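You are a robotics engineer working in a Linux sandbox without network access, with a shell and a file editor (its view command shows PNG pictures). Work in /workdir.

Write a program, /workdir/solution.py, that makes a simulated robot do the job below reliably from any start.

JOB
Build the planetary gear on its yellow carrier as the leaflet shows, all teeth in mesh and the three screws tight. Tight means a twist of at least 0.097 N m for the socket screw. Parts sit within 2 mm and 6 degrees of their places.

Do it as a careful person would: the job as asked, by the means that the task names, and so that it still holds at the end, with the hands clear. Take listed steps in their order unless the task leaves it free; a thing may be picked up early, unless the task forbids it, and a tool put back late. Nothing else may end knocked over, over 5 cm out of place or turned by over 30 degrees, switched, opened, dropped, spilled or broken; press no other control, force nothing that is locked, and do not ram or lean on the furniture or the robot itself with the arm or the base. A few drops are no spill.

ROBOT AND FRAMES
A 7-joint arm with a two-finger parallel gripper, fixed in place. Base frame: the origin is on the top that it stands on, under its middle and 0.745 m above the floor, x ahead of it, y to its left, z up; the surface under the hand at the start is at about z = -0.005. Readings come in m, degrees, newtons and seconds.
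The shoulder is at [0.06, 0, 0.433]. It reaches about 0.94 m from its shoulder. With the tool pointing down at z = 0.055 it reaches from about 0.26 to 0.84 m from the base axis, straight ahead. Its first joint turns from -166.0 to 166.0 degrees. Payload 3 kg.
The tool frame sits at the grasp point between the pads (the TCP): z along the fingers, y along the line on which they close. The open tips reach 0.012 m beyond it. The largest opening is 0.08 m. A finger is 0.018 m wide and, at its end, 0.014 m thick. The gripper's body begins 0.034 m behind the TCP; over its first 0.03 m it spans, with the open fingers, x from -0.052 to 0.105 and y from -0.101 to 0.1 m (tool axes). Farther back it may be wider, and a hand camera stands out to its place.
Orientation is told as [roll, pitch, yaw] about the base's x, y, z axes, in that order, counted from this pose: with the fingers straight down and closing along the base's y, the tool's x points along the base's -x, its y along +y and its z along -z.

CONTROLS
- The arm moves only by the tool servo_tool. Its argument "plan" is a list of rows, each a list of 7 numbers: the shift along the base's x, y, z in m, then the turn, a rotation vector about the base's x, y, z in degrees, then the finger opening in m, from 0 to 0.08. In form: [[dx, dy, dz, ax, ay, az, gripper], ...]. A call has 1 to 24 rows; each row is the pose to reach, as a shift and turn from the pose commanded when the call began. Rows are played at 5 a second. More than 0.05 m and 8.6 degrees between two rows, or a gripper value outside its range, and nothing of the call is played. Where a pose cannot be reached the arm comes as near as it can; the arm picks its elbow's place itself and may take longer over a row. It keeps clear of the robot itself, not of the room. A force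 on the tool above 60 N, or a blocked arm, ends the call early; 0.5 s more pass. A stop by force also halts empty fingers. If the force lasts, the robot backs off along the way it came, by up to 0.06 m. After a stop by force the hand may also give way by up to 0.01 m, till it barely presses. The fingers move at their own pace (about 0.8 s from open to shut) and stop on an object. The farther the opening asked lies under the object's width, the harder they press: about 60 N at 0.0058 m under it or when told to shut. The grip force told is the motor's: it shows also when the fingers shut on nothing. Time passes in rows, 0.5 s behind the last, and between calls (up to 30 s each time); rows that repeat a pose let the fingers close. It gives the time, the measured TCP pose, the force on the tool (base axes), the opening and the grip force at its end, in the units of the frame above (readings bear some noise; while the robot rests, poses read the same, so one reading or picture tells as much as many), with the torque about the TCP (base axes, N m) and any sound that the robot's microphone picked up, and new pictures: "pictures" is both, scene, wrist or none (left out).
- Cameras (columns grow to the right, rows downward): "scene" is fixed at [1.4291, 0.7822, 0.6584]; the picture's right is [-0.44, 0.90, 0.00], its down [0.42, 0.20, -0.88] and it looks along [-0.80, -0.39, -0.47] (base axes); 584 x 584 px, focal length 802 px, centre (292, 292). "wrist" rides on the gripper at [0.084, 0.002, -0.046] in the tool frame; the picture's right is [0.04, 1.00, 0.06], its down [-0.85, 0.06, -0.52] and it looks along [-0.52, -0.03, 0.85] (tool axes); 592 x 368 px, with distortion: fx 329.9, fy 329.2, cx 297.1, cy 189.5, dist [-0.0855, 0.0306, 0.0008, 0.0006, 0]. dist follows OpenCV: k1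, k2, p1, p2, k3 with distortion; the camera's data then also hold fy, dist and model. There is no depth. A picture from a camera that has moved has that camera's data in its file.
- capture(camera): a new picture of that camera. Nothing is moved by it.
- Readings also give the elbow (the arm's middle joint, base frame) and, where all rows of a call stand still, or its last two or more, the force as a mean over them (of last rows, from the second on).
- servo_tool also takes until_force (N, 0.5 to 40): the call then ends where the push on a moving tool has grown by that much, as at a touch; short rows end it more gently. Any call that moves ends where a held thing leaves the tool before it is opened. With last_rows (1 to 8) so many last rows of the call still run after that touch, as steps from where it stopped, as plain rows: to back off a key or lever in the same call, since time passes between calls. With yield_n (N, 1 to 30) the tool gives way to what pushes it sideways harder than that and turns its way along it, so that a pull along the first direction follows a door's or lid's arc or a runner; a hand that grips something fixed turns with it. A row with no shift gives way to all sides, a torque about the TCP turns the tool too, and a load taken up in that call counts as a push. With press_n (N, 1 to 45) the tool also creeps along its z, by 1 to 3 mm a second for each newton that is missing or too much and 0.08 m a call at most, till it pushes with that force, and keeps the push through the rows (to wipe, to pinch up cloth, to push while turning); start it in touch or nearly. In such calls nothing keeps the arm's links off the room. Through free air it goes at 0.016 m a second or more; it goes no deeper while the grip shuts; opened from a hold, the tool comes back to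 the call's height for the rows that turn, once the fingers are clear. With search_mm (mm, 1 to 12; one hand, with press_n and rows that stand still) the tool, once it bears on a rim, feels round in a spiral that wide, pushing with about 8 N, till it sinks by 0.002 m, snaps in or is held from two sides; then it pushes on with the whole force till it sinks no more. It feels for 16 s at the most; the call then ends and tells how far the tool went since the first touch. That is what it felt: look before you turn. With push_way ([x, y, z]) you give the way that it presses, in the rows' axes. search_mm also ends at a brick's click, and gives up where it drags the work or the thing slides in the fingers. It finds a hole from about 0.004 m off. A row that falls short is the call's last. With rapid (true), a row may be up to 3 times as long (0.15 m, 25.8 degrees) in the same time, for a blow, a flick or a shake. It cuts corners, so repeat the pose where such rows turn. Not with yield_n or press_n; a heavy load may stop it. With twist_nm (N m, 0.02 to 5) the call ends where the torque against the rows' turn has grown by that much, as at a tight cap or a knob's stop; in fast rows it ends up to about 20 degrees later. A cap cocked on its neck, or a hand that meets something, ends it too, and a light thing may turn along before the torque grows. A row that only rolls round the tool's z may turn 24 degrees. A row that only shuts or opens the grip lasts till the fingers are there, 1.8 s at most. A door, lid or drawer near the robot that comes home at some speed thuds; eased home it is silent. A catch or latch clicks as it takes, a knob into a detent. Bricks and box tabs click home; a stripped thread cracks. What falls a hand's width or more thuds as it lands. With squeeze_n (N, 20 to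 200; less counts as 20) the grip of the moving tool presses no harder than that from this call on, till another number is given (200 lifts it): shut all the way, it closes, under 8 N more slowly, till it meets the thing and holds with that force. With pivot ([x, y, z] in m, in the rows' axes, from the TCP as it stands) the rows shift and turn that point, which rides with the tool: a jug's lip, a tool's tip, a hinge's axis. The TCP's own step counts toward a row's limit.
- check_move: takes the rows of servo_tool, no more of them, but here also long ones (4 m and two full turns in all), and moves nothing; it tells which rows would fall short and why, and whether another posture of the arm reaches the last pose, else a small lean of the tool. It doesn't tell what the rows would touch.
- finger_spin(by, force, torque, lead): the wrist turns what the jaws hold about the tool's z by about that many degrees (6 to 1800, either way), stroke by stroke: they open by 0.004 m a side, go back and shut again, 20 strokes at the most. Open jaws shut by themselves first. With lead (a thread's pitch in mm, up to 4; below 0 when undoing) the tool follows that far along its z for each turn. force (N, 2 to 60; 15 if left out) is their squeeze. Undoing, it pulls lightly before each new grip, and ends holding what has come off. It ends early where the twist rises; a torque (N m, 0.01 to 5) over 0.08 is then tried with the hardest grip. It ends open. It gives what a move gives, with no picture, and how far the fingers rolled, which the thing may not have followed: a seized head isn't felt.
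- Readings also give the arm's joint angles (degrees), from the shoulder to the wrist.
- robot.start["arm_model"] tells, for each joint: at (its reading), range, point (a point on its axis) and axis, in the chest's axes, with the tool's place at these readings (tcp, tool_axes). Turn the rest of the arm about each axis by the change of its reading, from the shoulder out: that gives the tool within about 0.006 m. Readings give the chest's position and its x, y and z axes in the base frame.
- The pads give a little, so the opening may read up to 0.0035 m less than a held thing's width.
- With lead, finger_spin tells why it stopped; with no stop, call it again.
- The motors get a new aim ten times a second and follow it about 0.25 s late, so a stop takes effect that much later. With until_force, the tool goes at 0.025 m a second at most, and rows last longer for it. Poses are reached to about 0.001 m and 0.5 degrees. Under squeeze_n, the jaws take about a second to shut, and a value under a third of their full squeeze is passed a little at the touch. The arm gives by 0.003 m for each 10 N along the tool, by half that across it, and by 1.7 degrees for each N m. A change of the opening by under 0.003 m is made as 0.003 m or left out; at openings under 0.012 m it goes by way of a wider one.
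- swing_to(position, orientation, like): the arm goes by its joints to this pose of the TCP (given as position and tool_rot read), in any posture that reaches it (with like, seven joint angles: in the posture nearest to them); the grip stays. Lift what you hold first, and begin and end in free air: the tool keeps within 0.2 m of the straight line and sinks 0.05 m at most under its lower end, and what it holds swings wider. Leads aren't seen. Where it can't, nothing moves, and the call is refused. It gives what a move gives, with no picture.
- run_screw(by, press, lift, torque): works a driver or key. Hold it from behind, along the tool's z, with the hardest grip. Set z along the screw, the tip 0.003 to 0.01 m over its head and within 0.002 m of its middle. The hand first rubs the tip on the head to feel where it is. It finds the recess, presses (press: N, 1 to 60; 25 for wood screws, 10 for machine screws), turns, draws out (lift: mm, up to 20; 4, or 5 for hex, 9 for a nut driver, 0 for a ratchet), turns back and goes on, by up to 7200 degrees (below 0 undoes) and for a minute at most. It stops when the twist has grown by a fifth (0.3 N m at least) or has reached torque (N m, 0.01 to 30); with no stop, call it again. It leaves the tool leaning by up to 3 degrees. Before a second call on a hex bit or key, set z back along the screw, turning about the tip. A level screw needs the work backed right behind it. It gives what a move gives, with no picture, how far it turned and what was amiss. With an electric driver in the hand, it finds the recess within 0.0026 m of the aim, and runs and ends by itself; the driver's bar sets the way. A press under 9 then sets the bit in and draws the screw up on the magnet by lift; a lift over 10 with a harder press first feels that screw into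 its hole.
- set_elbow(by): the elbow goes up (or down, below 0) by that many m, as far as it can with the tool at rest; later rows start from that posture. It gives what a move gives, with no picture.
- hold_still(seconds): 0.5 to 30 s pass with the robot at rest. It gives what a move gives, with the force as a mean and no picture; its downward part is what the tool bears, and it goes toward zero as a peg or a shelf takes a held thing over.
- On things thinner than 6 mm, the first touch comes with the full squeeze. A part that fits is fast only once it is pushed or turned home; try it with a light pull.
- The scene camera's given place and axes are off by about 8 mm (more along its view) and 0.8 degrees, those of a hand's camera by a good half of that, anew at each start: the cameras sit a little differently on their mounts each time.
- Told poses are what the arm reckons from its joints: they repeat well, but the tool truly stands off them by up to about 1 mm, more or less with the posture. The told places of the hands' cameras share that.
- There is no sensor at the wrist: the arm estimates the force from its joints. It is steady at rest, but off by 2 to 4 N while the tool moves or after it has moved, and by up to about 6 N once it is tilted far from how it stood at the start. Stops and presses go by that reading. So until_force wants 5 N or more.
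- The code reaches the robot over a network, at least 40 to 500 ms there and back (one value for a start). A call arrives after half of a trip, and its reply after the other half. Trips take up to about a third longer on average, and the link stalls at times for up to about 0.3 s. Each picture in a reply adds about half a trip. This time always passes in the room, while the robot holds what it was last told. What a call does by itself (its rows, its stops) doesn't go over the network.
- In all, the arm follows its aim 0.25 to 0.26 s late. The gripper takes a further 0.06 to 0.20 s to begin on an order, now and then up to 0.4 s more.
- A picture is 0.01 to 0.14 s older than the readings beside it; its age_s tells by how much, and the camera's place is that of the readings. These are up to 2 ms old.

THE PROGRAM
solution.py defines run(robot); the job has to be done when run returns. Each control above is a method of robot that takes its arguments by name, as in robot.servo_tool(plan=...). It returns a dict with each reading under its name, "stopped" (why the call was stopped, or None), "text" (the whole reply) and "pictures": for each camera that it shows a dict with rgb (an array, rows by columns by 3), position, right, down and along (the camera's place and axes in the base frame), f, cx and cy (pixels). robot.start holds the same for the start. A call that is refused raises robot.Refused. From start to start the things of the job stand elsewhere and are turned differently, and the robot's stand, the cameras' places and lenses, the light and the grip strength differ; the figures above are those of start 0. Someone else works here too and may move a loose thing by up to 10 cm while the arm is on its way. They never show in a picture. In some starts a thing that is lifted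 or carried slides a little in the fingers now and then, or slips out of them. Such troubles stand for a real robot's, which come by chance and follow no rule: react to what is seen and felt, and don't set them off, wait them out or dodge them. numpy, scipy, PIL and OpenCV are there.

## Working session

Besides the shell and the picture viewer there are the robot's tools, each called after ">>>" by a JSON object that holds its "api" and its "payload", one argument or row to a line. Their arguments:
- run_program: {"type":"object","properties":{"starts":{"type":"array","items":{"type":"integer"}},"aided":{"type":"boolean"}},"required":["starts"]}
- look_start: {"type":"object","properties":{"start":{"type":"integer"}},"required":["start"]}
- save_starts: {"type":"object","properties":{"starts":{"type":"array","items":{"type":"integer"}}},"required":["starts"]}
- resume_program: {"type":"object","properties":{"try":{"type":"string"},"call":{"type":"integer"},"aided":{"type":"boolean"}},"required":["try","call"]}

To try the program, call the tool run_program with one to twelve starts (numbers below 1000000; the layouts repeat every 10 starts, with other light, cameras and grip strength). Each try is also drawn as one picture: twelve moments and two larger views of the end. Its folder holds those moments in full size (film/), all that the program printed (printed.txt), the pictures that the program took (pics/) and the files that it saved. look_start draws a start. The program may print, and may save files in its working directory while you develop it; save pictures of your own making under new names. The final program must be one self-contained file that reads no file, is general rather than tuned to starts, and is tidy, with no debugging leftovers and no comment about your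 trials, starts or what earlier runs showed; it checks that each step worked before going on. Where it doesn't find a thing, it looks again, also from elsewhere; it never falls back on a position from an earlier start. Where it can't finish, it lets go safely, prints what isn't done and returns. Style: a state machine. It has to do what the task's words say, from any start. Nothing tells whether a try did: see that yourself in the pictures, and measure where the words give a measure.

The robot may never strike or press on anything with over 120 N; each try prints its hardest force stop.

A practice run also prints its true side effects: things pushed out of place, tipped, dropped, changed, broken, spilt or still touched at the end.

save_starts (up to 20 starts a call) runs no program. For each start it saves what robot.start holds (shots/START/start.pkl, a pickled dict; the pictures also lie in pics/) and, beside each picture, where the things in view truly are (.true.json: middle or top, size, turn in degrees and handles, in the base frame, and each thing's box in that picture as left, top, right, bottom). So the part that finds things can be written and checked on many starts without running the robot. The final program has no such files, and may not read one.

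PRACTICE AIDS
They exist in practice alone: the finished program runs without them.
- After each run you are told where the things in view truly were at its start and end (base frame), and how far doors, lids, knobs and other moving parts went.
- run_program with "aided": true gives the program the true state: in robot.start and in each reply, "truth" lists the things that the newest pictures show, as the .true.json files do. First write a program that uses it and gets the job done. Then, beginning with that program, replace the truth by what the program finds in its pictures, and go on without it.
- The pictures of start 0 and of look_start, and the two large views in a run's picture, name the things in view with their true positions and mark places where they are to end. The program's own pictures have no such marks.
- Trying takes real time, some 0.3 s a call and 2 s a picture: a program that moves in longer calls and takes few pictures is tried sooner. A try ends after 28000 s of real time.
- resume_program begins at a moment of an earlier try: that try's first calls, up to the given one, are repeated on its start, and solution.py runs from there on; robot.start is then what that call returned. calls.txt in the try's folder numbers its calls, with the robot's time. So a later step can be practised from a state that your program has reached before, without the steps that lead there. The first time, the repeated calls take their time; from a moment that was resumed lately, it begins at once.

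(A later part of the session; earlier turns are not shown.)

```bash
cd /workdir && wc -l src/*.py && cat src/h_job.py
```

```text
  126 src/a_head.py
  136 src/b_view.py
  195 src/c_space.py
  140 src/d_carrier.py
  245 src/e_parts.py
   60 src/e_side.py
   61 src/e_tleaf.py
  137 src/f_arm.py
  269 src/g_bench.py
  547 src/h_job.py
 1916 total


# ---------------------------------------------------------------------------- the job

def stirred(pose, reach, part):
    """Poses that press a little below this one while they circle, and rock the teeth of a part that has some."""
    phase = np.arange(1, 25) / 24
    size = reach * np.interp(phase, (0, 0.6, 0.85, 1), (0.4, 1, 1, 0))
    count, radius, _ = part.kind.teeth
    angles = np.degrees(size / (radius * part.unit)) * np.sin(4 * np.pi * phase) if count else 0 * phase
    shifts = heading(1080 * phase) * size[:, None] - np.outer(0.6 + 1.6 * phase, UP * MM)
    return shifted(turned(pose, angles, part.top), shifts)


class Job:
    """The states of the job. Each does one step, checks it and returns the next state."""

    def __init__(self, robot):
        self.robot = robot
        self.bench = Bench(robot)
        self.arm, self.body = self.bench.arm, self.bench.body
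        self.home = self.arm.pose[:3]
        self.views = []
        self.calibrated = False
        self.kind = self.number = self.part = None  # what is being fitted, and on which pin
        self.hold = self.pick = self.put = None  # how it is held, and the poses that take and seat it
        self.rise = 0.0  # how far above its seat the fingers have to let go
        self.proud = np.inf  # how far the head of the screw stands off the keeper
        self.done = set()  # what is fitted and has passed its check
        self.felt = []  # how much higher than seen these parts were felt to be
        self.setbacks = 0  # since the last step that worked
        self.shunned = []  # the grips at these setbacks

    # ---- getting to know the bench

    def find_carrier(self):
        bench = self.bench
        spots = [spot for picture in self.robot.start["pictures"].values() for spot in spot_carrier(View(picture))]
        spots = [spot for _, spot in sorted(spots, key=lambda peak: -peak[0])]
        spots += list(at_height(self.home, BENCH_GUESS + CARRIER_HEIGHT) + spokes(6) * 0.2)
        bench.rise(SURVEY_HEIGHT, 0.1)
        for spot in spots:
            view = bench.look_down_at(spot, 0.405, SURVEY_HEIGHT)
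            for _, centre in spot_carrier(view) if view else ():
                found = find_bolt_circle(view, Carrier(centre), 0.03)
                if found:
                    bench.carrier = found[0]
                    self.views = [view] + bench.overview(30, 0.3)
                    bench.leaflet = bench.leaflet or find_leaflet(self.views, bench.carrier)
                    return self.calibrate_camera
        raise Trouble("the carrier is not found")

    def calibrate_camera(self):
        bench, views = self.bench, []
        centre = bench.carrier.centre
        stands = ((-80, 0, 0.22), (0, 0, 0.19), (0, 35, 0.2), (0, 15, 0.3),
                  (90, 0, 0.2), (180, 0, 0.2), (180, 20, 0.2), (90, 30, 0.2))
        for yaw, pitch, distance in stands:
            yaws = bearing(centre[:2] - SHOULDER) + yaw + np.array([0, -20, 20])
            poses = self.body.aimed_at(centre, distance, poses_at(centre, yaws, [pitch, pitch - 10, pitch + 10]))
            pose = bench.easiest(poses, np.array([0, 1, 1, 1, 2, 2, 1, 2, 2]) / 2, 0.029)
            if pose is not None:
                bench.travel(pose)
                views.append(bench.snap())
        bench.mount, bench.carrier = calibrate(views, bench.carrier)
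        bench.cast = colour_cast(views, bench.carrier)
        NOTE("calibrated", bench.mount, bench.carrier, bench.cast)
        rough, bench.leaflet = bench.leaflet, None
        for view in self.views:
            bench.correct(view)
        bench.leaflet = find_leaflet(self.views, bench.carrier) or rough
        for view in self.views:
            bench.correct(view)
        self.calibrated = True
        return self.find_parts

    def find_parts(self):
        bench, close = self.bench, []
        views, self.views = self.views, []
        for turn, distance, feet in ((30, 0.3, ()), (0, 0.36, (0,)), (15, 0.16, (0, 9, 22, 44))):
            if feet or not views:
                views += bench.overview(turn, distance)
            feet = (0, 9) if self.setbacks else feet
            bench.take_stock(views, feet)
            for part in sorted(bench.loose, key=lambda part: apart(part.top, self.arm.pose)):
                if all(apart(part.top, spot) > 0.075 for spot in close):
                    near = [other.top for other in bench.loose if apart(other.top, part.top) < 0.09]
                    close.append(np.mean(near, axis=0))
                    view = bench.look_down_at(close[-1], 0.27, bench.carrier.bench + 0.17)
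                    views += [view] * bool(view)
            complete = bench.take_stock(views, feet)
            screws = np.array([part.top for part in bench.loose if part.kind is SCREW])
            if len(screws) == 3 and apart(screws, screws.mean(axis=0)).max() < 0.045:
                bench.key = find_key(views, bench.carrier, screws)
            NOTE("key", bench.key, "leaflet", bench.leaflet)
            if complete:
                break
        return self.choose_part

    # ---- planning

    def opening(self, spare):
        return self.hold.opening(self.part, spare)

    def raised(self, poses):
        """Where the part is off its peg or out of its hole."""
        return shifted(poses, UP * (22 if self.kind is SCREW else 16) * MM)

    def viewing(self, poses):
        """Where the camera has the part in view on the way to these grips."""
        poses = backed_off(poses, 0.055 + 1.2 * self.kind.radius * MM)
        poses[..., 2] = np.maximum(poses[..., 2], self.bench.carrier.bench + TALLEST_PART + TIP)
        return poses

    def above_work(self, pose):
        """The pose lifted until the part is over all that is built, even if it has slid down in the fingers."""
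        bench, centre = self.bench, self.bench.carrier.centre
        highest = max(post.top[2] for post in bench.obstacles()
                      if isinstance(post, Post) and apart(post.top, centre) < BOLT_CIRCLE)
        hang = (self.kind.grip[1] - self.kind.seat) * bench.unit
        return at_height(pose, self.put[2] + highest - centre[2] + hang + 8 * MM)

    def second_stand(self, front):
        """A pose with the hand turned alike that sees the part from another side, as steeply as can be."""
        part = self.part
        sight = front[:3] + tool_axes(front) @ self.body.lens - part.top
        distance = np.linalg.norm(sight)
        slant, side, far = np.reshape(np.meshgrid(range(5, 50, 5), range(0, 360, 30), (0.85, 1.1, 1.4)), (3, -1, 1))
        ways = heading(front[3] + side[:, 0]) * np.sin(np.radians(slant)) + UP * np.cos(np.radians(slant))
        poses = self.body.with_lens_at(part.top + ways * far * distance, np.tile(front, (len(ways), 1)))
        useful = self.body.sees(part.top + spokes(8) * (30 if part.lies else part.kind.radius + 7) * part.unit, poses)
        useful &= ways @ sight / distance < np.cos(np.radians(20))
        stand = self.bench.easiest(poses, np.where(useful, ((slant / 20) ** 2 + 2 * far)[:, 0], np.inf), 0.01)
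        return backed_off(front, 0.05) if stand is None else stand

    def dislike(self, poses, part):
        """The cost of grips that are like those which have not worked."""
        cost = 0.0
        for failed in self.shunned:
            turn = poses[:, 3] - failed[3]
            cost += 1.0 * (np.abs(wrap(turn)) < 30) + (np.abs(poses[:, 4] - failed[4]) < 8)
            cost += 6.0 * part.lies * (np.abs(wrap(turn, 180)) < 25) * (apart(poses, failed) < 8 * MM)
        return cost

    def plan_grasp(self, part):
        """The best way to take the part and to put it in, as (cost, hold, pose)."""
        bench, obstacles = self.bench, self.bench.obstacles(without=part)
        best = (np.inf, None, None)
        for hold in Hold.choices(part):
            least = abs(hold.pitch) / 15 + (6 - abs(np.sin(np.radians(hold.twist))) if hold.pinch else 0)
            if least < best[0]:
                poses, opening = hold.poses(part, bench.carrier.bench + 0.8 * MM), hold.opening(part, 3.5 * MM)
                stands = (shifted(poses, UP * 2 * MM), self.raised(poses), self.viewing(poses))
                gaps = np.min([self.body.clearance(stand, opening, obstacles) for stand in stands], axis=0)
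                cost = least + np.maximum(bench.strain(poses), bench.strain(stands[2]))
                cost += np.abs(poses[:, 3] - self.arm.pose[3]) / 300 + self.dislike(poses, part)
                cost += np.minimum(4, (BODY_GAP - self.body.clearance(poses, opening, ROBOT_BODY, None, BODY_GAP)) / MM)
                cost += np.where(gaps > 1.5 * MM, 5 * MM / np.maximum(gaps, MM), np.inf)
                if cost.min() < best[0]:
                    cost += 0 if hold.pinch else self.plan_fitting(part, hold)[0]
                    best = min(best, (cost.min(), hold, poses[cost.argmin()]), key=lambda plan: plan[0])
        return best

    def plan_fitting(self, part, hold):
        """The best pose to let go of the part in its seat, as (cost, pose, how far above the seat)."""
        bench, obstacles = self.bench, self.bench.obstacles(without=part)
        seated = hold.seated(part, bench.seat(part.kind, self.number))
        strain = bench.strain(seated) + np.abs(seated[:, 3] - self.arm.pose[3]) / 300
        best = (np.inf, None, None)
        rises = (0, 4, 7, 10, 13) if part.kind is RING or part.lies else (0, 1, 2)
        for penalty, rise in enumerate(np.array(rises) * MM):
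            poses = shifted(seated, UP * rise)
            gaps, sides = (self.body.clearance(shifted(poses, UP * lift), hold.opening(part, 2 * MM), obstacles)
                           for lift in (0, 5 * MM))
            cost = strain + penalty / 2 + np.where(gaps > 0.4 * MM, 3 * MM / np.maximum(sides, MM / 2), np.inf)
            best = min(best, (cost.min(), poses[cost.argmin()], rise), key=lambda plan: plan[0])
        return best

    def seated_pose(self, yaw):
        """The pose near that yaw that has the part, as it was gripped, in its seat."""
        seat, count = self.bench.seat(self.kind, self.number), self.kind.teeth[0]
        turn = yaw - self.pick[3]
        if count:
            turn += wrap(seat.turn - self.part.turn - turn, 360 / count)
        return shifted(turned(self.part.righted(self.pick), [turn], self.part.top)[0], seat.top - self.part.top)

    def holds(self):
        if self.bench.load is None:
            return False
        return (MM if self.hold.pinch else self.opening(-1.8 * MM)) < self.arm.width < self.opening(0.75 * MM)

    def shortfall(self):
        """How much lower the part in the hand has to go."""
        return self.arm.measured[2] - self.put[2] - self.rise

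    def may_be_home(self):
        """Whether the part has left the fingers, or is in its seat if it has slid down in them."""
        return self.shortfall() < max(2 * MM, self.kind.grip[1] * self.bench.unit - self.rise) or not self.holds()

    def sticks(self, height):
        """Whether a part that high above its seat has gone on part of the way and may be pushed the rest."""
        way = max(self.kind.entry - self.kind.seat - 6, 5) * self.bench.unit
        return self.kind not in (RING, SCREW) and 2 * MM < height < way

    # ---- one part after the other

    def choose_part(self):
        bench = self.bench
        for kind, number in bench.fitted:
            if (kind, number) not in self.done:
                self.kind, self.number = kind, number
                return self.reach_screw if kind is SCREW else self.check_seat
        self.kind = bench.next_kind()
        if self.kind is None:
            return self.stand_clear
        self.number = bench.wanted(self.kind)[0]
        parts = [part for part in bench.loose if part.kind is self.kind]
        NOTE("=====", self.kind.name, self.number)
        if not parts:
            raise Trouble(f"no {self.kind.name} is found")
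        in_the_way = [part for part in parts if bench.on_carrier(part.top)]
        plans = [(*self.plan_grasp(part), part) for part in in_the_way or parts]
        cost, self.hold, self.pick, self.part = min(plans, key=lambda plan: plan[0])
        NOTE("plan", cost, self.hold, self.pick)
        if not np.isfinite(cost):
            bench.mistaken += parts
            raise Trouble(f"no way to grip a {self.kind.name} is found")
        return self.look_at_part

    def look_at_part(self):
        bench, part = self.bench, self.part
        front = self.viewing(self.pick)
        views = []
        for pose in (self.second_stand(front), front):
            bench.travel(pose)
            views.append(bench.snap())
        found = (measure_lying if part.lies else measure)(views, part, 7 * MM)
        if not found or found.on_axis(part.kind.height)[2] < bench.carrier.bench - 4 * MM:
            bench.mistaken.append(part)
            raise Trouble(f"the {part.kind.name} is not where it was")
        part.top, part.turn = found.top, found.turn
        seen_from = self.pick
        cost, self.hold, self.pick = self.plan_grasp(part)
        NOTE("replan", cost, self.hold, self.pick)
        if not np.isfinite(cost):
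            raise Trouble(f"no way to grip the {part.kind.name} is found")
        return self.grasp if np.abs(self.pick - seen_from)[3:].max() < 31 else self.look_at_part

    def grasp(self):
        arm, bench, part = self.arm, self.bench, self.part
        arm.opening = self.opening(3.5 * MM)
        arm.go([self.viewing(self.pick)], 0.1)
        over = shifted(self.pick, UP * (part.kind.grip[1] + 5) * MM)
        if not arm.reaches(np.vstack([line(arm.pose, over), line(over, self.pick)])):
            raise Trouble(f"the arm does not reach the {part.kind.name}")
        if arm.feel(over) or arm.feel(self.pick) and arm.measured[2] > self.pick[2] + 1.5 * MM:
            raise Trouble(f"the hand met something at the {part.kind.name}")
        arm.shut(200 if part.kind is RING else 40)
        NOTE("grasped", arm.width / bench.unit, (arm.measured - self.pick) * [1000, 1000, 1000, 1, 1, 1])
        across = tool_axes(arm.measured)[:, 1]
        part.top = part.top + across * ((arm.measured - self.pick)[:3] @ across)
        self.pick = arm.measured
        bench.load = part.skin(self.pick)
        if not self.holds():
            bench.mistaken.append(part)
            raise Trouble(f"the {part.kind.name} is not in the fingers")
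        bench.loose.remove(part)
        if not part.kind.foot:
            bench.bare.append(at_height(part.top, bench.carrier.bench))
        clear = shifted(self.viewing(arm.pose), UP * 0.01)
        arm.go([self.raised(arm.pose)], 0.03)
        arm.go([clear], 0.1)
        return self.lay_in_the_open if self.hold.pinch else self.carry

    def lay_in_the_open(self):
        self.let_go()
        raise Trouble(f"the {self.kind.name} cannot be gripped as it is needed")

    def carry(self):
        cost, self.put, self.rise = self.plan_fitting(self.part, self.hold)
        NOTE("fitting", cost, self.put, self.rise)
        if not np.isfinite(cost):
            raise Trouble(f"no way to fit the {self.kind.name} is found")
        self.bench.look_at_carrier(self.put)
        self.put = self.seated_pose(self.put[3])
        self.bench.travel(self.above_work(self.put))
        if not self.holds():
            raise Trouble(f"the {self.kind.name} has slipped out")
        return self.insert

    def insert(self):
        """Lowers the part, stirring it lightly wherever it meets the work."""
        arm, kind, seat = self.arm, self.kind, self.bench.seat(self.kind, self.number)
        entry = shifted(self.put, UP * (kind.entry - kind.seat) * seat.unit)
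        bottom = shifted(self.put, UP * (self.rise - 1.5 * MM))
        if not arm.feel(shifted(entry, UP * 4 * MM)):
            arm.recentre(0.7)
            if not arm.feel(shifted(entry, -UP * 2.5 * MM)):
                arm.feel(bottom, 12)
        NOTE("inserted", True, (arm.measured - self.put) * [1000, 1000, 1000, 1, 1, 1])
        reaches = [1.3 * MM, 1.3 * MM, 2 * MM, 2.7 * MM]
        while reaches and self.shortfall() > 2 * MM and self.holds():
            height = arm.measured[2]
            arm.play(stirred(at_height(self.put, height), reaches[0], seat))
            if arm.measured[2] < height - 1.2 * MM and self.shortfall() > 0:
                arm.feel(bottom, 12)
            if arm.measured[2] > height - 3 * MM:
                reaches.pop(0)
            NOTE("inserted", True, (arm.measured - self.put) * [1000, 1000, 1000, 1, 1, 1])
        if self.holds() and self.sticks(self.shortfall()):
            return self.push_home
        if self.may_be_home():
            return self.release
        raise Trouble(f"the {kind.name} does not go in")

    def push_home(self):
        self.arm.push(self.put)
        NOTE("pushed", (self.arm.measured - self.put) * [1000, 1000, 1000, 1, 1, 1])
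        return self.release

    def release(self):
        arm, bench = self.arm, self.bench
        arm.jaws(self.opening(2 * MM))
        bench.load = None
        bench.fitted.append((self.kind, self.number))
        arm.go([self.above_work(arm.pose)], 0.06)
        arm.opening = WIDE_OPEN
        return self.choose_part

    def upright_over(self, point, turn):
        """The easier of the two upright poses that have the tips on a point, closing across that bearing."""
        poses = poses_at(point + UP * TIP, [turn, turn + 180], [0])
        cost = np.max([self.bench.strain(poses + (0, 0, 0, side * STROKE / 2, 0, 0)) for side in (-1, 0, 1)], axis=0)
        cost += np.abs(poses[:, 3] - self.arm.pose[3]) / 300
        if not np.isfinite(cost.min()):
            raise Trouble("the work is out of reach")
        return poses[cost.argmin()]

    def touch(self, pose, opening, doubt):
        """Comes down to a pose, pushing home what sticks; tells how far above it the finger tips bear."""
        arm, over = self.arm, shifted(pose, UP * (doubt + 10 * MM))
        arm.jaws(opening)
        self.bench.travel(over)
        touched = arm.feel(shifted(pose, -UP * 5 * MM))
        if self.sticks(arm.measured[2] - pose[2]):
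            arm.push(pose)
            NOTE("pushed", (arm.measured - pose) * [1000, 1000, 1000, 1, 1, 1])
        if arm.jolted:
            touched = arm.feel(shifted(pose, -UP * 5 * MM))
        excess = arm.measured[2] - pose[2] if touched else -np.inf
        arm.go([over], 0.06)
        return excess

    def press_on(self, seat):
        """How far above its seat the part is felt to be; the ring is pressed at three places."""
        kind = seat.kind
        turns, out = (seat.turn + 120 * np.arange(3), RING.radius - 4) if kind is RING else ([seat.turn], 0)
        return np.array([self.touch(self.upright_over(seat.top + heading(turn) * out * seat.unit, turn),
                                    kind.grip[2] * seat.unit, (kind.entry - kind.seat) * seat.unit) for turn in turns])

    def check_seat(self):
        """Feels whether the part is down in its seat. A first press may only settle it."""
        bench, kind = self.bench, self.kind
        seat = bench.seat(kind, self.number)
        bench.look_at_carrier(self.upright_over(seat.top, seat.turn))
        seat = bench.seat(kind, self.number)
        usual, slack = (np.median(self.felt), 1.8 * MM) if self.felt else (0.3 * MM, 2.2 * MM)
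        for _ in range(2):
            excess = self.press_on(seat)
            NOTE("seat", excess / MM)
            if np.abs(excess - usual).max() <= slack:
                self.felt += list(excess)
                return self.succeed
        bench.fitted.remove((kind, self.number))
        if excess.max() > usual:
            bench.loose.append(replace(seat, top=seat.top + UP * np.maximum(excess, 0).mean(), doubt=4 * MM))
        raise Trouble(f"the {kind.name} is not in its seat")

    def succeed(self):
        self.done.add((self.kind, self.number))
        self.setbacks, self.shunned = 0, []
        self.bench.rise(self.bench.carrier.bench + 0.11, 0.08)
        self.arm.jaws(WIDE_OPEN)
        return self.choose_part

    # ---- the screws

    def reach_screw(self):
        """Feels the keeper beside the screw, so that the fingers can work just clear of it."""
        bench = self.bench
        seat = bench.seat(SCREW, self.number)
        bench.look_at_carrier(self.upright_over(seat.top, seat.turn))
        seat = bench.seat(SCREW, self.number)
        stand = self.upright_over(at_height(seat.top, bench.carrier.centre[2] + SCREW.entry * seat.unit), seat.turn)
        excess = self.touch(stand, self.opening(2.3 * MM), 10 * MM)
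        NOTE("keeper", excess / MM)
        if abs(excess) > 4 * MM:
            raise Trouble("the fingers do not get down to the keeper")
        self.put = shifted(stand, UP * excess)
        self.proud = np.inf
        return self.gauge_screw

    def gauge_screw(self):
        """Feels how far the head still stands off the keeper."""
        arm, head = self.arm, SCREW_HEAD * self.bench.carrier.scale
        over = shifted(self.put, UP * (head + 10 * MM))
        arm.go([at_height(arm.pose, over[2]), over], 0.06)
        arm.shut(20)
        arm.feel(shifted(self.put, UP * (head - 3 * MM)), 6)
        before, self.proud = self.proud, arm.measured[2] - self.put[2] - head
        NOTE("proud", self.proud / MM)
        arm.go([shifted(self.put, UP * (head + self.proud + 3 * MM))], 0.06)
        arm.jaws(self.opening(2.3 * MM))
        if self.proud < -2 * MM:
            self.bench.fitted.remove((SCREW, self.number))
            raise Trouble("the screw is not in its hole")
        if self.proud > max(1.1 * MM, before - 0.3 * MM):
            raise Trouble("the screw does not go down")
        if arm.feel(shifted(self.put, UP * 1.7 * MM)):
            raise Trouble("the fingers met something at the screw")
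        return self.run_down if self.proud > 1.1 * MM else self.tighten

    def strokes_for(self, depth, length):
        """How many whole strokes of that length sink the screw by that depth."""
        return int(depth / (SCREW_LEAD * self.bench.carrier.scale) * 360 / length)

    def stroke(self, middle, length, squeeze, count=1):
        """Turns the wrist back, shuts the fingers on the screw, turns it and opens them."""
        arm, wide = self.arm, self.opening(2.3 * MM)
        angles = np.tile([-1, 1, 3, 3, 3, 1, -1, -3, -3, -3], count) * length / 6
        stopped = arm.play(turned(middle, angles), np.tile([wide] * 4 + [0] * 5 + [wide], count), squeeze_n=squeeze)
        if stopped or apart(arm.measured, arm.pose) > 2.5 * MM:
            raise Trouble("the fingers met something at the screw")

    def run_down(self):
        """Turns the screw with a light grip until its head is nearly down."""
        middle = self.arm.pose
        for _ in range(self.strokes_for(self.proud - 0.25 * MM, 2 * STROKE)):
            self.stroke(middle, STROKE, 20, 2)
        return self.gauge_screw

    def resists(self, middle):
        """A slow stroke with the hardest grip; tells whether the wrist felt the twist of a tight screw."""
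        arm, way = self.arm, turned(middle, np.linspace(0.5, -0.5, 11) * HARD_STROKE)
        arm.go(way[:1])
        arm.shut(200)
        stopped = arm.play(way, twist_nm=TIGHT)
        arm.jaws(self.opening(2.3 * MM))
        arm.go(way[-1:])
        if stopped and "torque" not in stopped:
            raise Trouble("the fingers met something at the screw")
        return bool(stopped)

    def tighten(self):
        """More hard strokes than the gap takes, until the wrist feels the twist or the whole work turns along."""
        bench, middle = self.bench, shifted(self.put, UP * 0.8 * MM)
        self.arm.go(turned(middle, [-HARD_STROKE / 2]))
        first = bench.snap()
        TRUE(self, "before")
        for left in range(self.strokes_for(max(self.proud, 0) + 0.65 * MM, HARD_STROKE), -15, -1):
            if left > 0:
                self.stroke(middle, HARD_STROKE, 200)
            firm = left <= 0 and self.resists(middle)
            dragged = turn_between(first, bench.snap(), bench.carrier, middle[:3])
            TRUE(self, firm or left > 0, dragged)
            if firm or dragged < -2:
                bench.carrier.centre = swung(bench.carrier.centre, dragged, middle[:3])
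                bench.carrier.turn += dragged
                TRUE(self, "end")
                return self.succeed
        raise Trouble("the screw does not get tight")

    # ---- when a step has not worked

    def back_away(self):
        if self.bench.carrier:
            self.bench.rise(max(self.bench.carrier.bench + 0.18, self.arm.pose[2] + 0.01), 0.06)

    def resting_pose(self):
        """Where to set the part down: on a bare spot if it came off a peg or had toppled, else where it was."""
        bench, kind, lies = self.bench, self.kind, self.part.lies
        spots = bench.bare if lies or kind.foot and kind is not SCREW else ()
        for spot in sorted(spots, key=bench.room_at, reverse=True):
            poses = carried(self.pick, self.part.top, spot + UP * (kind.radius if lies else kind.height) * bench.unit)
            gaps = self.body.clearance(shifted(poses, UP * 5 * MM), self.opening(3.5 * MM), bench.obstacles())
            cost = bench.strain(poses) + np.abs(poses[:, 3] - self.arm.pose[3]) / 300
            cost[gaps < 3 * MM] = np.inf
            if np.isfinite(cost.min()) and all(apart(part.top, spot) > 0.04 for part in bench.loose):
                return poses[cost.argmin()]
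        return self.pick

    def let_go(self):
        """Sets down what is in the hand, and gets the hand clear."""
        arm, bench = self.arm, self.bench
        if self.holds():
            self.back_away()
            rest = self.resting_pose()
            bench.travel(self.viewing(rest))
            arm.feel(self.raised(rest))
            if arm.feel(shifted(rest, -UP * MM)) and self.kind is SCREW and arm.measured[2] > rest[2] + 4 * MM:
                arm.play([arm.pose] * 2, press_n=9, search_mm=4, push_way=[0, 0, -1])
        if bench.load is not None:
            arm.jaws(max(arm.width + 4 * MM, self.opening(2 * MM)))
        bench.load = None
        self.back_away()
        arm.jaws(WIDE_OPEN)

    def recover(self):
        """Gets clear and looks again. A part in the hand gets a second go before it is gripped anew."""
        if self.holds() and self.setbacks % 2 and not self.hold.pinch:
            self.back_away()
        else:
            self.shunned += [] if self.pick is None else [self.pick]
            self.let_go()
        return self.find_carrier_again if self.calibrated else self.find_carrier

    def find_carrier_again(self):
        bench = self.bench
        for shift in (0, *spokes(4) * 0.1):
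            view = bench.look_down_at(bench.carrier.centre + shift, 0.32, bench.carrier.bench + 0.17)
            if view and bench.sight_carrier(view, 0.13):
                return self.carry if self.holds() else self.find_parts
        raise Trouble("the carrier is not found")

    # ---- the end

    def stand_clear(self):
        self.let_go()

    def undone(self):
        counts = {kind: sum((kind, number) not in self.done for number in range(kind.count)) for kind in ORDER}
        return [f"{count} x {kind.name} not {'tight' if kind is SCREW else 'fitted'}"
                for kind, count in counts.items() if count]


def run(robot):
    job = Job(robot)
    state, reason = job.find_carrier, None
    while state:
        try:
            state = state()
        except (Trouble, robot.Refused) as trouble:
            NOTE("TROUBLE", trouble)
            job.setbacks, reason = job.setbacks + 1, trouble
            state = job.recover if job.setbacks < PATIENCE else job.stand_clear if job.setbacks < PATIENCE + 2 else None
    if job.undone():
        print(f"Not done, because {reason}:", "; ".join(job.undone()))
```

```bash
cd /workdir && cat dev/spy.py; ls dev runs | head -120 | tr '\n' ' '; ls runs/059_start90; sed -n 1315,1345p solution.py
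```

```text
_run = run
def run(robot):
    import pickle, time, traceback
    log = []
    def pack():
        for p in log[-1][2]['pictures'].values() if log else ():
            if p['rgb'].ndim == 3: p['rgb'] = cv2.imencode('.png', p['rgb'])[1]
    class Spy:
        start = robot.start
        Refused = robot.Refused
        def __getattr__(self, name):
            def call(**kw):
                pack(); r = getattr(robot, name)(**kw)
                st = [f.name for f in traceback.extract_stack()[:-1]]
                log.append((name, kw, r, st[len(st) - 1 - st[::-1].index('run'):], _state() if name == 'capture' else {}))
                TAG['last'] = r; TAG['n'] = len(log); r['real'] = __import__('os').times().elapsed
                extra = {k: v for k, v in r.items() if k not in KNOWN and not k.startswith('stopped')}
                if extra or r.get('stopped') and 'as was asked' not in r['stopped']: NOTE('!', st[-3], (r.get('stopped') or '')[:70], extra)
                return r
            return call
    try:
        _run(Spy())
    except BaseException:
        NOTE(traceback.format_exc())
        print('CRASH')
    finally:
        pack()
        pickle.dump((globals().get("_ST", robot.start), log), open('log.pkl', 'wb'))
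        NOTE('cpu', round(time.process_time()), __import__('resource').getrusage(0).ru_maxrss // 1024)
TAG = {'n': 0}
KNOWN = ['real', 'text', 'time', 'position', 'tool_rot', 'contact_force', 'wrist_torque', 'opening', 'finger_force', 'joint angles', 'elbow', "joints allow a turn about the tool's z of", 'chest position', 'chest axes', 'truth', 'pictures', 'mean force', 'taken', 'every row is in reach', 'stops so far', 'the tool went since the first touch']
def restore(job, s):
    b = job.bench; K = {k.name: k for k in ORDER}
    mk = lambda p: Part(K[p[0]], np.array(p[1]), *p[2:])
    b.mount, b.cast, b.carrier = s['mount'], s['cast'], Carrier(*s['carrier'])
    b.leaflet, b.key = s['leaflet'] and Box(*s['leaflet']), [Post(*s['key'][0]), Box(*s['key'][1])] if s['key'] and len(s['key']) == 2 else []
    b.fitted = [(K[k], n) for k, n in s['fitted']]; b.loose = [mk(p) for p in s['loose']]
    job.kind, job.number, job.pick, job.put = K.get(s['kind']), s['number'], s['pick'], s.get('put')
    job.done = {(K[k], n) for k, n in s.get('done', [f for f in s['fitted'] if 'screw' not in f[0]])}; job.calibrated = True
    b.bare, b.load, job.hold, job.rise = s.get('bare', []), s.get('load'), s.get('hold') and Hold(*s['hold']), s.get('rise', 0)
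    job.part = s['part'] and next((p for p in b.loose if apart(p.top, s['part'][1]) < 1e-6), mk(s['part']))
_init = Job.__init__
def _keep(self, robot):
    _init(self, robot); TAG['job'] = self
Job.__init__ = _keep
def _state():
    j = TAG['job']; b = j.bench; c = b.carrier
    pp = lambda p: p and (p.kind.name, p.top.copy(), p.unit, p.turn, p.doubt, p.lies)
    bb = lambda x: x and (x.centre, x.half, x.axes)
    return dict(mount=b.mount, cast=b.cast, carrier=c and (c.centre, c.turn, c.scale), kind=j.kind and j.kind.name, number=j.number,
                part=pp(j.part), pose=j.arm.measured, cmd=j.arm.pose.copy(), width=j.arm.width, fitted=[(k.name, n) for k, n in b.fitted],
                loose=[pp(p) for p in b.loose], leaflet=bb(b.leaflet), key=b.key and [(b.key[0].top, b.key[0].radius), bb(b.key[1])], pick=j.pick, done=[(k.name, n) for k, n in j.done],
                put=j.put, bare=list(b.bare), load=b.load, hold=j.hold and (j.hold.pitch, j.hold.twist, j.hold.pinch), rise=j.rise)
def NOTE(*a):
    import re
    text = re.sub(r'\s+', ' ', ' '.join(map(str, a)))
    text = re.sub(r'-?\d+\.\d{3,}(e-?\d+)?', lambda m: '%.4g' % round(float(m[0]), 4), text)
    with open('notes.txt', 'a') as f: print(TAG['n'], text, file=f)
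np.set_printoptions(precision=4, suppress=True, linewidth=170, legacy='1.25')
if hasattr(Job, 'exp'):
    _exp = Job.exp
    def _guard(self):
        try: return _exp(self)
        except Exception as e: raise SystemError(e)
    Job.exp = _guard
def TRUE(job, *a):
    if 'truth' not in TAG['last']:
        TAG.setdefault('tr', []).append(a[-1] if a[0] else 'x')
        if a[0] == 'end': NOTE('tighten', TAG.pop('tr'))
        return
    r = TAG['last']
    if a[0] == 'before':
        job.robot.capture(camera='scene'); r = job.robot.capture(camera='wrist'); TAG['tr'] = []
    if a[0] == 'end': return NOTE('tighten', ' '.join(TAG['tr']))
    s = [t['yaw'] for t in r['truth'] if t['name'][:8] == 'socket s' and apart(t['centre'], job.put) < .02] + [np.nan]
    c = [t['yaw'] for t in r['truth'] if t['name'][:8] == 'planet c'] + [np.nan]
    if a[0] == 'before': TAG['y0'] = (s[0], c[0]); return
    TAG['tr'].append('%s%.0f' % ('' if a[0] else 'x', wrap(TAG['y0'][0] - s[0])) + ('/%.1f/%.1f' % (wrap(c[0] - TAG['y0'][1]), a[1]) if a[1] or abs(wrap(c[0] - TAG['y0'][1])) > .5 else ''))
dev: cache.pkl cache.py cal0.npy calls.py dr.py dr2.py dr3.py dr4.py drops.pkl dset.py ed.py exp.py exp1.py exp2.py exp3.py exp4.py fl.py fl2.py fl3.py fl4.py fl5.py flips.pkl g0.py g1.py g2.py g3.py g4.py g5.py k1.py layouts.pkl layouts2.pkl leaf.pkl lib.py ly.py ly2.py m1.py m2.py m3.py m4.py m5.py m6.py mkres.py mset.pkl mset.py nt.sh p1.py p53.py pics.py res.pkl res.py s1.py s2.py s3.py s4.py s5.py s6.py s7.py sb1.py slips.py sm.py spy.py src_v1 src_v2 src_v3 src_v4 src_v5 st.py sv sv.py t1.py t_survey.py ts.py tw.py unused.py v81.py v88.py x.py  runs: 002_start0 003_start0 004_start0 005_start0 006_start1 006_start10 006_start2 006_start3 006_start4 006_start5 006_start6 006_start7 006_start8 006_start9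 007_start0 008_start0 008_start8 009_start0 009_start8 010_start0 011_start0 012_start0 013_start0 014_start0 015_start0 016_start20 016_start21 016_start22 016_start23 016_start24 016_start25 016_start26 016_start27 016_start28 016_start29 017_start26 018_start26 019_start26 020_start26 021_start26 calls.txt
film
film.png
log.pkl
notes.txt
pics
printed.txt
solution.py
                          for score, part in search_lying(views, kind, unit, floor + UP * kind.radius * unit, 0.55)
                          if score > CLEAR_OUTLINE and not self.on_carrier(part.on_axis(kind.height / 2))]
        return sorted([(score * 0.6 ** self.letdowns(part), part) for score, part in found], key=lambda peak: -peak[0])

    def letdowns(self, part):
        """How often a sighting like this one has come to nothing."""
        return sum(other.kind is part.kind and other.lies == part.lies and apart(other.top, part.top) < 0.012
                   for other in self.mistaken)

    def take_stock(self, views, feet=()):
        """Finds the parts that are still to be fitted; tells whether all are there."""
        unit = self.unit
        self.loose = [part for part in self.loose if self.on_carrier(part.top) and part not in self.mistaken]
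        for kind in (RING, KEEPER, PLANET, BUTTON, COLLAR, SCREW, BEARING, WASHER, SUN):
            count = len(self.wanted(kind)) - sum(part.kind is kind for part in self.loose)
            seated = [self.seat(*place) for place in self.fitted if place[0] is kind]
            for score, found in self.sightings(views, kind, feet) if count else ():
                taken = self.key + [post for part in self.loose + seated for post in part.shape()]
                ground = at_height(found.on_axis(kind.height / 2), self.carrier.bench - 0.01)
                if count and all(thing.distance(ground) > 0.3 * kind.radius * unit for thing in taken):
                    self.loose.append(found)
                    count -= 1
        return len(self.loose) == sum(len(self.wanted(kind)) for kind in ORDER)

    def sight_carrier(self, view, reach):
        """Takes the carrier's place from a picture; tells whether it shows there."""
        before, found = self.carrier, locate_carrier(view, self.carrier, reach)
        if found:
            if apart(found.centre, before.centre) > 6 * MM or abs(found.turn - before.turn) > 4:
                found = with_pins_seen([view], found, covered=not self.wanted(KEEPER))
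            self.carrier = replace(found, centre=at_height(found.centre, before.centre[2]))
```

```bash
cd /workdir && cat src/a_head.py
```

```text
"""Builds the planetary stage on its yellow carrier, in the order of the leaflet.

A pose is [x, y, z, yaw, pitch, roll] in metres and degrees in the base frame; the pitch is
about the line on which the fingers close. Sizes of the kit are nominal; they are multiplied
by the scale that is measured on the carrier.
"""
from dataclasses import dataclass, field, replace
from itertools import product

import cv2
import numpy as np
from scipy import ndimage
from scipy.optimize import least_squares
from scipy.spatial.transform import Rotation

MM = 0.001
UP = np.array([0.0, 0.0, 1.0])
BATCH = 8000  # points that are worked on at once

# The robot.
SHOULDER = np.array([0.06, 0.0])
TOOL_DOWN = np.diag([-1.0, 1.0, -1.0])
TIP = 12 * MM
PAD_HALF = 8.5 * MM
WIDE_OPEN = 80 * MM
GIVE = 0.3 * MM  # along the tool, for each newton
FIRM_PUSH = 38
PITCHES = (0, 6, -6, 12, -12, 24, 32, 38, 44, 50, 56)  # at which the hand grips
BODY_GAP = 13 * MM  # the robot may refuse to bring its hand nearer to itself
SURVEY_HEIGHT = 0.32  # the hand is clear of all that stands on the bench
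SWING_HEIGHT = 0.36
BENCH_GUESS = -5 * MM

# The carrier; heights count from its face.
CARRIER_HEIGHT = 20 * MM
CARRIER_RADIUS = 76.5 * MM
BOLT_CIRCLE = 70 * MM
BOLT_HOLE = 3.1 * MM
PIN_CIRCLE = 34 * MM
PIN_RADIUS = 6 * MM
PIN_HEIGHT = 36 * MM

# What else stands on the bench.
LEAFLET_SIZE = np.array([0.40, 0.30, 0.14])
LEAFLET_SLOPE = 60.5
KEY_OFFSET, KEY_HEIGHT, KEY_HANDLE = 92, 110, (9, 30, 9)  # mm, from the middle screw
TALLEST_PART = 70 * MM

# Screwing; angles in degrees, twists in N m.
SCREW_HEAD = 6 * MM
SCREW_LEAD = 1 * MM
STROKE = 56
HARD_STROKE = 28
TIGHT = 0.11

PATIENCE = 10  # setbacks in a row before the job is given up


class Trouble(Exception):
    """A step did not work."""


def heading(degrees):
    """Level unit vectors at these angles."""
    angle = np.radians(degrees)
    return np.stack([np.cos(angle), np.sin(angle), np.zeros_like(angle)], axis=-1)


def bearing(vector):
    return np.degrees(np.arctan2(vector[..., 1], vector[..., 0]))


def wrap(degrees, period=360.0):
    return (degrees + period / 2) % period - period / 2


def apart(a, b):
    """Distance as seen from above."""
    return np.linalg.norm(np.asarray(a)[..., :2] - np.asarray(b)[..., :2], axis=-1)


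def spokes(count):
    return heading(np.arange(count) * 360.0 / count)


def attitude(pose):
    return Rotation.from_euler("ZXY", np.asarray(pose)[..., [3, 5, 4]], degrees=True)


def pose_of(position, rotation):
    return np.concatenate([position, rotation.as_euler("ZXY", degrees=True)[..., [0, 2, 1]]], axis=-1)


def told_pose(reading):
    return pose_of(reading["position"], Rotation.from_euler("xyz", reading["tool_rot"], degrees=True))


def tool_axes(pose):
    """The tool's x, y and z as columns."""
    return attitude(pose).as_matrix() @ TOOL_DOWN


def shifted(pose, shift):
    moved = np.array(pose, dtype=float)
    moved[..., :3] += shift
    return moved


def at_height(pose, height):
    return shifted(pose, UP * (height - pose[2]))


def backed_off(poses, distance):
    return shifted(poses, -tool_axes(poses)[..., 2] * distance)


def swung(points, angles, axis):
    """Points turned about an upright axis."""
    return axis + Rotation.from_rotvec(np.multiply.outer(angles, UP), degrees=True).apply(points - axis)


def turned(pose, angles, axis=None):
    """The pose turned by each of the angles about an upright axis, or about its own."""
    poses = pose + np.outer(angles, [0, 0, 0, 1, 0, 0])
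    poses[:, :3] = swung(pose[:3], angles, pose[:3] if axis is None else axis)
    return poses
```

```bash
cd /workdir && grep -n "sightings\|score" src/g_bench.py; sed -n 1,269p src/g_bench.py
```

```text
209:    def sightings(self, views, kind, feet):
210:        """Likely parts of that kind where they are laid out or at these heights, as (score, part), the best first."""
216:                found += [(trust * score, Part(kind, top, unit, doubt=(5 if feet else 2) * MM))
217:                          for score, top in search(views, kind, unit, floor + UP * kind.height * unit, 0.55)
220:                found += [(trust * score ** 2, part)
221:                          for score, part in search_lying(views, kind, unit, floor + UP * kind.radius * unit, 0.55)
222:                          if score > CLEAR_OUTLINE and not self.on_carrier(part.on_axis(kind.height / 2))]
223:        return sorted([(score * 0.6 ** self.letdowns(part), part) for score, part in found], key=lambda peak: -peak[0])
237:            for score, found in self.sightings(views, kind, feet) if count else ():
241:                    NOTE("stock", kind.name, found.top, round(score, 2), found.lies * found.turn or "")


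# ---------------------------------------------------------------------------- the work place

@dataclass(frozen=True)
class Hold:
    """How the hand stands to a part that it grips."""
    pitch: float
    twist: float  # the tool's yaw less the part's turn
    pinch: float = 0.0  # for a grip that only serves to move a lying part: how far beside its middle, in mm

    @classmethod
    def choices(cls, part):
        twists = {PLANET: (90, -90), RING: (90, -90), KEEPER: range(0, 120, 15), SUN: (0, 15)}.get(part.kind, (0,))
        holds = [cls(*choice) for choice in product(PITCHES, (0, 180) if part.lies else twists)]
        return holds + [cls(*choice) for choice in product((0, 12, -12), range(0, 360, 10), (6.5, -6.5)) if part.lies]

    def opening(self, part, spare):
        return (part.kind.height + 3 if self.pinch else part.kind.grip[0]) * part.unit + 2 * spare

    def poses(self, part, floor=-np.inf):
        """The poses that hold the part so, one for each tooth, with the tips above a floor."""
        kind, lean = part.kind, np.radians(self.pitch)
        spot, depth, count = part.top, kind.grip[1], kind.teeth[0] or 60
        if part.lies:
            spot, depth, count = part.on_axis(kind.height / 2 if self.pinch else 3), kind.radius - 0.3, 1
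        poses = poses_at(spot, part.turn + self.twist + np.arange(count) * 360 / count, [self.pitch])
        poses[:, 2] = max(spot[2] - depth * part.unit, floor) + TIP * np.cos(lean) + PAD_HALF * abs(np.sin(lean))
        by_corner = self.pitch > 15
        ahead = TIP * np.sin(lean) - PAD_HALF * np.cos(lean) * by_corner + self.pinch * MM
        poses[:, :3] += heading(poses[:, 3]) * ahead
        if kind is RING:
            poses[:, :3] += heading(poses[:, 3] - self.twist) * (RING.radius - RING.grip[0] / 2) * part.unit
        return poses

    def seated(self, part, seat):
        """The poses that have the part, held so, in a seat."""
        if part.lies:
            return carried(part.righted(self.poses(part)[0]), part.top, seat.top)
        return self.poses(seat)


class Bench:
    """What is known of the work place, and the ways to move and to look in it."""

    def __init__(self, robot):
        self.robot = robot
        self.arm = Arm(robot)
        self.body = Body(robot.start)
        self.mount = np.zeros(6)
        self.cast = np.zeros(3, dtype=np.float32)
        self.carrier = None
        self.leaflet = None
        self.key = []
        self.loose = []
        self.mistaken = []  # parts that were not there at a close look, or could not be gripped
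        self.bare = []  # spots on the bench from which a part was taken
        self.fitted = []  # (kind, number of its pin)
        self.load = None  # the outline of the part in the hand, in tool axes

    @property
    def unit(self):
        return self.carrier.scale * MM

    def seat(self, kind, number):
        """The part as it is to sit. Teeth mesh if every planet points a tooth away from the sun."""
        foot = self.carrier.centre if kind.central else self.carrier.pins()[number]
        turn = self.carrier.turn + 120 * number + (180 / RING.teeth[0] if kind is RING else 0)
        return Part(kind, foot + UP * (kind.seat + kind.height) * self.unit, self.unit, turn)

    def wanted(self, kind):
        return [number for number in range(kind.count) if (kind, number) not in self.fitted]

    def next_kind(self):
        return next((kind for kind in ORDER if self.wanted(kind)), None)

    def tall_things(self):
        return self.key + [self.leaflet] * bool(self.leaflet)

    def obstacles(self, without=None):
        things = ROBOT_BODY + self.tall_things()
        if self.carrier:
            centre, scale = self.carrier.centre, self.carrier.scale
            things += [Post(np.append(centre[:2], self.carrier.bench), 2.0), Post(centre, CARRIER_RADIUS * scale)]
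            things += [Post(pin + UP * PIN_HEIGHT * scale, PIN_RADIUS * scale) for pin in self.carrier.pins()]
            parts = [self.seat(*place) for place in self.fitted] + self.loose
            things += [post for part in parts if part is not without for post in part.shape()]
        return things

    def room_at(self, spot):
        """How far a spot on the bench is from the nearest thing other than the bench."""
        return sorted(thing.distance(spot) for thing in self.obstacles())[1]

    def strain(self, poses):
        return self.body.strain(poses, self.tall_things())

    def gaps(self, poses):
        return self.body.clearance(poses, self.arm.width, self.obstacles(), self.load)

    def easiest(self, poses, cost, margin=0.012):
        """The pose with the least cost and strain among those that are free, or None."""
        cost = cost + self.strain(poses) + np.abs(poses[:, 3] - self.arm.pose[3]) / 300
        cost[self.gaps(poses) < margin] = np.inf
        return poses[cost.argmin()] if np.isfinite(cost.min()) else None

    def free_way(self, goal):
        """The lowest way to a pose that keeps clear of everything and that the arm can follow, or None.

        A wrist that is about to flip over may come round if the tool first goes outward and leans.
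        """
        start, (roll, bend) = self.arm.pose, self.arm.joints[4:6]
        leads = [start[None]]
        if abs(roll) > 90 and bend < 0:
            out = shifted(start, 0.08 * heading(bearing(start[:2] - SHOULDER)) + 0.01 * UP)
            leads += [line(start, out + (0, 0, 0, 0, *lean[:2])) for lean in spokes(8) * (10 - bend)]
        lowest = min(start[2], goal[2])
        if self.carrier and apart(start, goal) > 0.06:
            hang = TIP if self.load is None else max(TIP, -(self.load @ tool_axes(start)[2]).min())
            lowest = max(lowest, self.carrier.bench + TALLEST_PART + hang + 0.01)
        for height, lead in product(np.arange(lowest, max(start[2], goal[2], SURVEY_HEIGHT) + 0.08, 0.02), leads):
            way = np.vstack([lead[:-1], arc(lead[-1], goal, height)])
            gaps = self.gaps(way)
            needs = [gaps[end] + 0.15 * apart(way, way[end]) - 1.5 * MM for end in (0, -1)]
            if np.all(gaps >= np.minimum(np.minimum(*needs), 0.02)) and self.arm.reaches(way):
                return way
        return None

    def leads_away(self, way, margin):
        """Whether a way keeps that far from things, or at least as far as where it begins."""
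        gaps = self.gaps(way)
        return gaps.min() >= min(gaps[0] - 1.5 * MM, margin)

    def rise(self, height, speed):
        """Lifts the hand toward a height, as far as the way is free and no joint comes to its end."""
        start = self.arm.pose
        for top in np.arange(height, start[2], -0.025):
            way, beyond = (line(start, at_height(start, end)) for end in (top, top + 0.02))
            if (self.gaps(way[:1])[0] < MM or self.leads_away(way, 3 * MM)) and self.arm.reaches(beyond):
                self.arm.go(way, speed)
                return

    def swing_toward(self, goal):
        """Brings the arm into an easy posture high over the bench; tells whether it could."""
        self.rise(SWING_HEIGHT, 0.15)
        azimuth = bearing(self.arm.pose[:2] - SHOULDER)
        outward = np.append(SHOULDER, SWING_HEIGHT) + 0.45 * heading(azimuth)
        poses = np.vstack([at_height(goal, max(goal[2], SWING_HEIGHT)),
                           poses_at(outward, [self.arm.pose[3], azimuth, azimuth + 90], [0])])
        for pose, joints, reached in zip(poses, *self.body.solve(poses)):
            way = self.body.poses(np.linspace(self.arm.joints, joints, 40))
            NOTE("swing", self.arm.joints, joints, reached, self.gaps(way)[0], self.gaps(way).min())
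            if reached and self.leads_away(way, 0.02) and self.arm.swing(pose, joints):
                return True
        return False

    def travel(self, goal):
        """Goes to a pose. The arm changes its posture where it has to, and after its wrist has flipped."""
        far = apart(self.arm.pose, goal) > 0.12
        if far and self.load is None and abs(self.arm.joints[4]) > 120:
            self.swing_toward(goal)
        if self.body.elbow_lean(self.arm.joints) > (0.08 if far else 0.16):
            NOTE("elbow", self.body.elbow_lean(self.arm.joints), self.arm.joints)
            self.arm.raise_elbow()
            NOTE("elbow2", self.body.elbow_lean(self.arm.joints), self.arm.joints, (self.arm.measured - self.arm.pose) * [1000, 1000, 1000, 1, 1, 1])
        for swings_left in (2, 1, 0):
            way = self.free_way(goal)
            if way is not None:
                self.arm.go(way, 0.22 if self.load is None else 0.16)
                return
            if not (swings_left and self.swing_toward(goal)):
                raise Trouble("no free way is found")

    def snap(self):
        """A picture from the hand, without the fingers and the leaflet."""
        view = View(self.robot.capture(camera="wrist")["pictures"]["wrist"])
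        self.correct(view)
        pose = self.arm.measured
        for side in (1, -1):
            view.blank(finger_points(self.arm.width, side, 1.5) @ tool_axes(pose).T + pose[:3])
        return view

    def correct(self, view):
        view.remount(self.mount)
        view.cast = self.cast
        if self.leaflet:
            view.blank(self.leaflet.lattice())
            view.blank(ROBOT_BODY[0].lattice())

    def look_down_at(self, spot, distance, lowest=-np.inf):
        """A picture of a spot from as steeply above as the arm allows, or None."""
        poses = self.body.aimed_at(spot, distance, poses_at(spot, range(0, 360, 15), range(0, 61, 10)))
        slant = np.degrees(np.arccos(-(tool_axes(poses) @ self.body.lens_axes[:, 2])[:, 2]))
        pose = self.easiest(poses, (slant / 20) ** 2 + np.where(poses[:, 2] < lowest, np.inf, 0), 0.025)
        if pose is None:
            return None
        self.travel(pose)
        return self.snap()

    def overview(self, turn, distance):
        """Pictures from high up, of the carrier and all round it."""
        centre = self.carrier.centre
        spots = centre + heading(bearing(centre[:2] - SHOULDER) + turn + 60 * np.arange(6)) * distance
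        views = [self.look_down_at(spot, 0.42, SURVEY_HEIGHT) for spot in spots]
        return [view for view in views if view]

    def on_carrier(self, point):
        return apart(point, self.carrier.centre) < CARRIER_RADIUS * self.carrier.scale

    def sightings(self, views, kind, feet):
        """Likely parts of that kind where they are laid out or at these heights, as (score, part), the best first."""
        unit, due, found = self.unit, kind is self.next_kind(), []
        for foot in {kind.foot, *feet}:
            floor, high = at_height(self.carrier.centre, self.carrier.bench + foot * MM), foot * MM >= CARRIER_HEIGHT
            trust = 1 if foot == kind.foot else 0.6 if high else 0.9
            if due or not high:
                found += [(trust * score, Part(kind, top, unit, doubt=(5 if feet else 2) * MM))
                          for score, top in search(views, kind, unit, floor + UP * kind.height * unit, 0.55)
                          if self.on_carrier(top) == high]
            if due and kind.profile and foot in feet:
                found += [(trust * score ** 2, part)
                          for score, part in search_lying(views, kind, unit, floor + UP * kind.radius * unit, 0.55)
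                          if score > CLEAR_OUTLINE and not self.on_carrier(part.on_axis(kind.height / 2))]
        return sorted([(score * 0.6 ** self.letdowns(part), part) for score, part in found], key=lambda peak: -peak[0])

    def letdowns(self, part):
        """How often a sighting like this one has come to nothing."""
        return sum(other.kind is part.kind and other.lies == part.lies and apart(other.top, part.top) < 0.012
                   for other in self.mistaken)

    def take_stock(self, views, feet=()):
        """Finds the parts that are still to be fitted; tells whether all are there."""
        unit = self.unit
        self.loose = [part for part in self.loose if self.on_carrier(part.top) and part not in self.mistaken]
        for kind in (RING, KEEPER, PLANET, BUTTON, COLLAR, SCREW, BEARING, WASHER, SUN):
            count = len(self.wanted(kind)) - sum(part.kind is kind for part in self.loose)
            seated = [self.seat(*place) for place in self.fitted if place[0] is kind]
            for score, found in self.sightings(views, kind, feet) if count else ():
                taken = self.key + [post for part in self.loose + seated for post in part.shape()]
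                ground = at_height(found.on_axis(kind.height / 2), self.carrier.bench - 0.01)
                if count and all(thing.distance(ground) > 0.3 * kind.radius * unit for thing in taken):
                    NOTE("stock", kind.name, found.top, round(score, 2), found.lies * found.turn or "")
                    self.loose.append(found)
                    count -= 1
        return len(self.loose) == sum(len(self.wanted(kind)) for kind in ORDER)

    def sight_carrier(self, view, reach):
        """Takes the carrier's place from a picture; tells whether it shows there."""
        before, found = self.carrier, locate_carrier(view, self.carrier, reach)
        NOTE("carrier", reach, 0, found and ((found.centre - before.centre) / MM, found.turn - before.turn))
        if found:
            if apart(found.centre, before.centre) > 6 * MM or abs(found.turn - before.turn) > 4:
                found = with_pins_seen([view], found, covered=not self.wanted(KEEPER))
            self.carrier = replace(found, centre=at_height(found.centre, before.centre[2]))
        return bool(found)

    def look_at_carrier(self, pose):
        """Finds the carrier anew, if it can be with the hand turned as in that pose."""
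        stands = ((34, 0.205, 0), (34, 0.205, 0.08), (34, 0.205, -0.08), (24, 0.22, 0), (30, 0.31, 0))
        for slant, distance, side in stands:
            lean = np.radians(slant - pose[4])
            lens = distance * (UP * np.cos(lean) - heading(pose[3]) * np.sin(lean)) + side * heading(pose[3] + 90)
            stand = self.easiest(self.body.with_lens_at(self.carrier.centre + lens, pose[None]), 0)
            if stand is not None and slant - pose[4] < 50:
                self.travel(stand)
                if self.sight_carrier(self.snap(), 0.02):
                    return
        view = self.look_down_at(self.carrier.centre, 0.24)
        if not (view and self.sight_carrier(view, 0.02)):
            raise Trouble("the carrier is not where it was")
```

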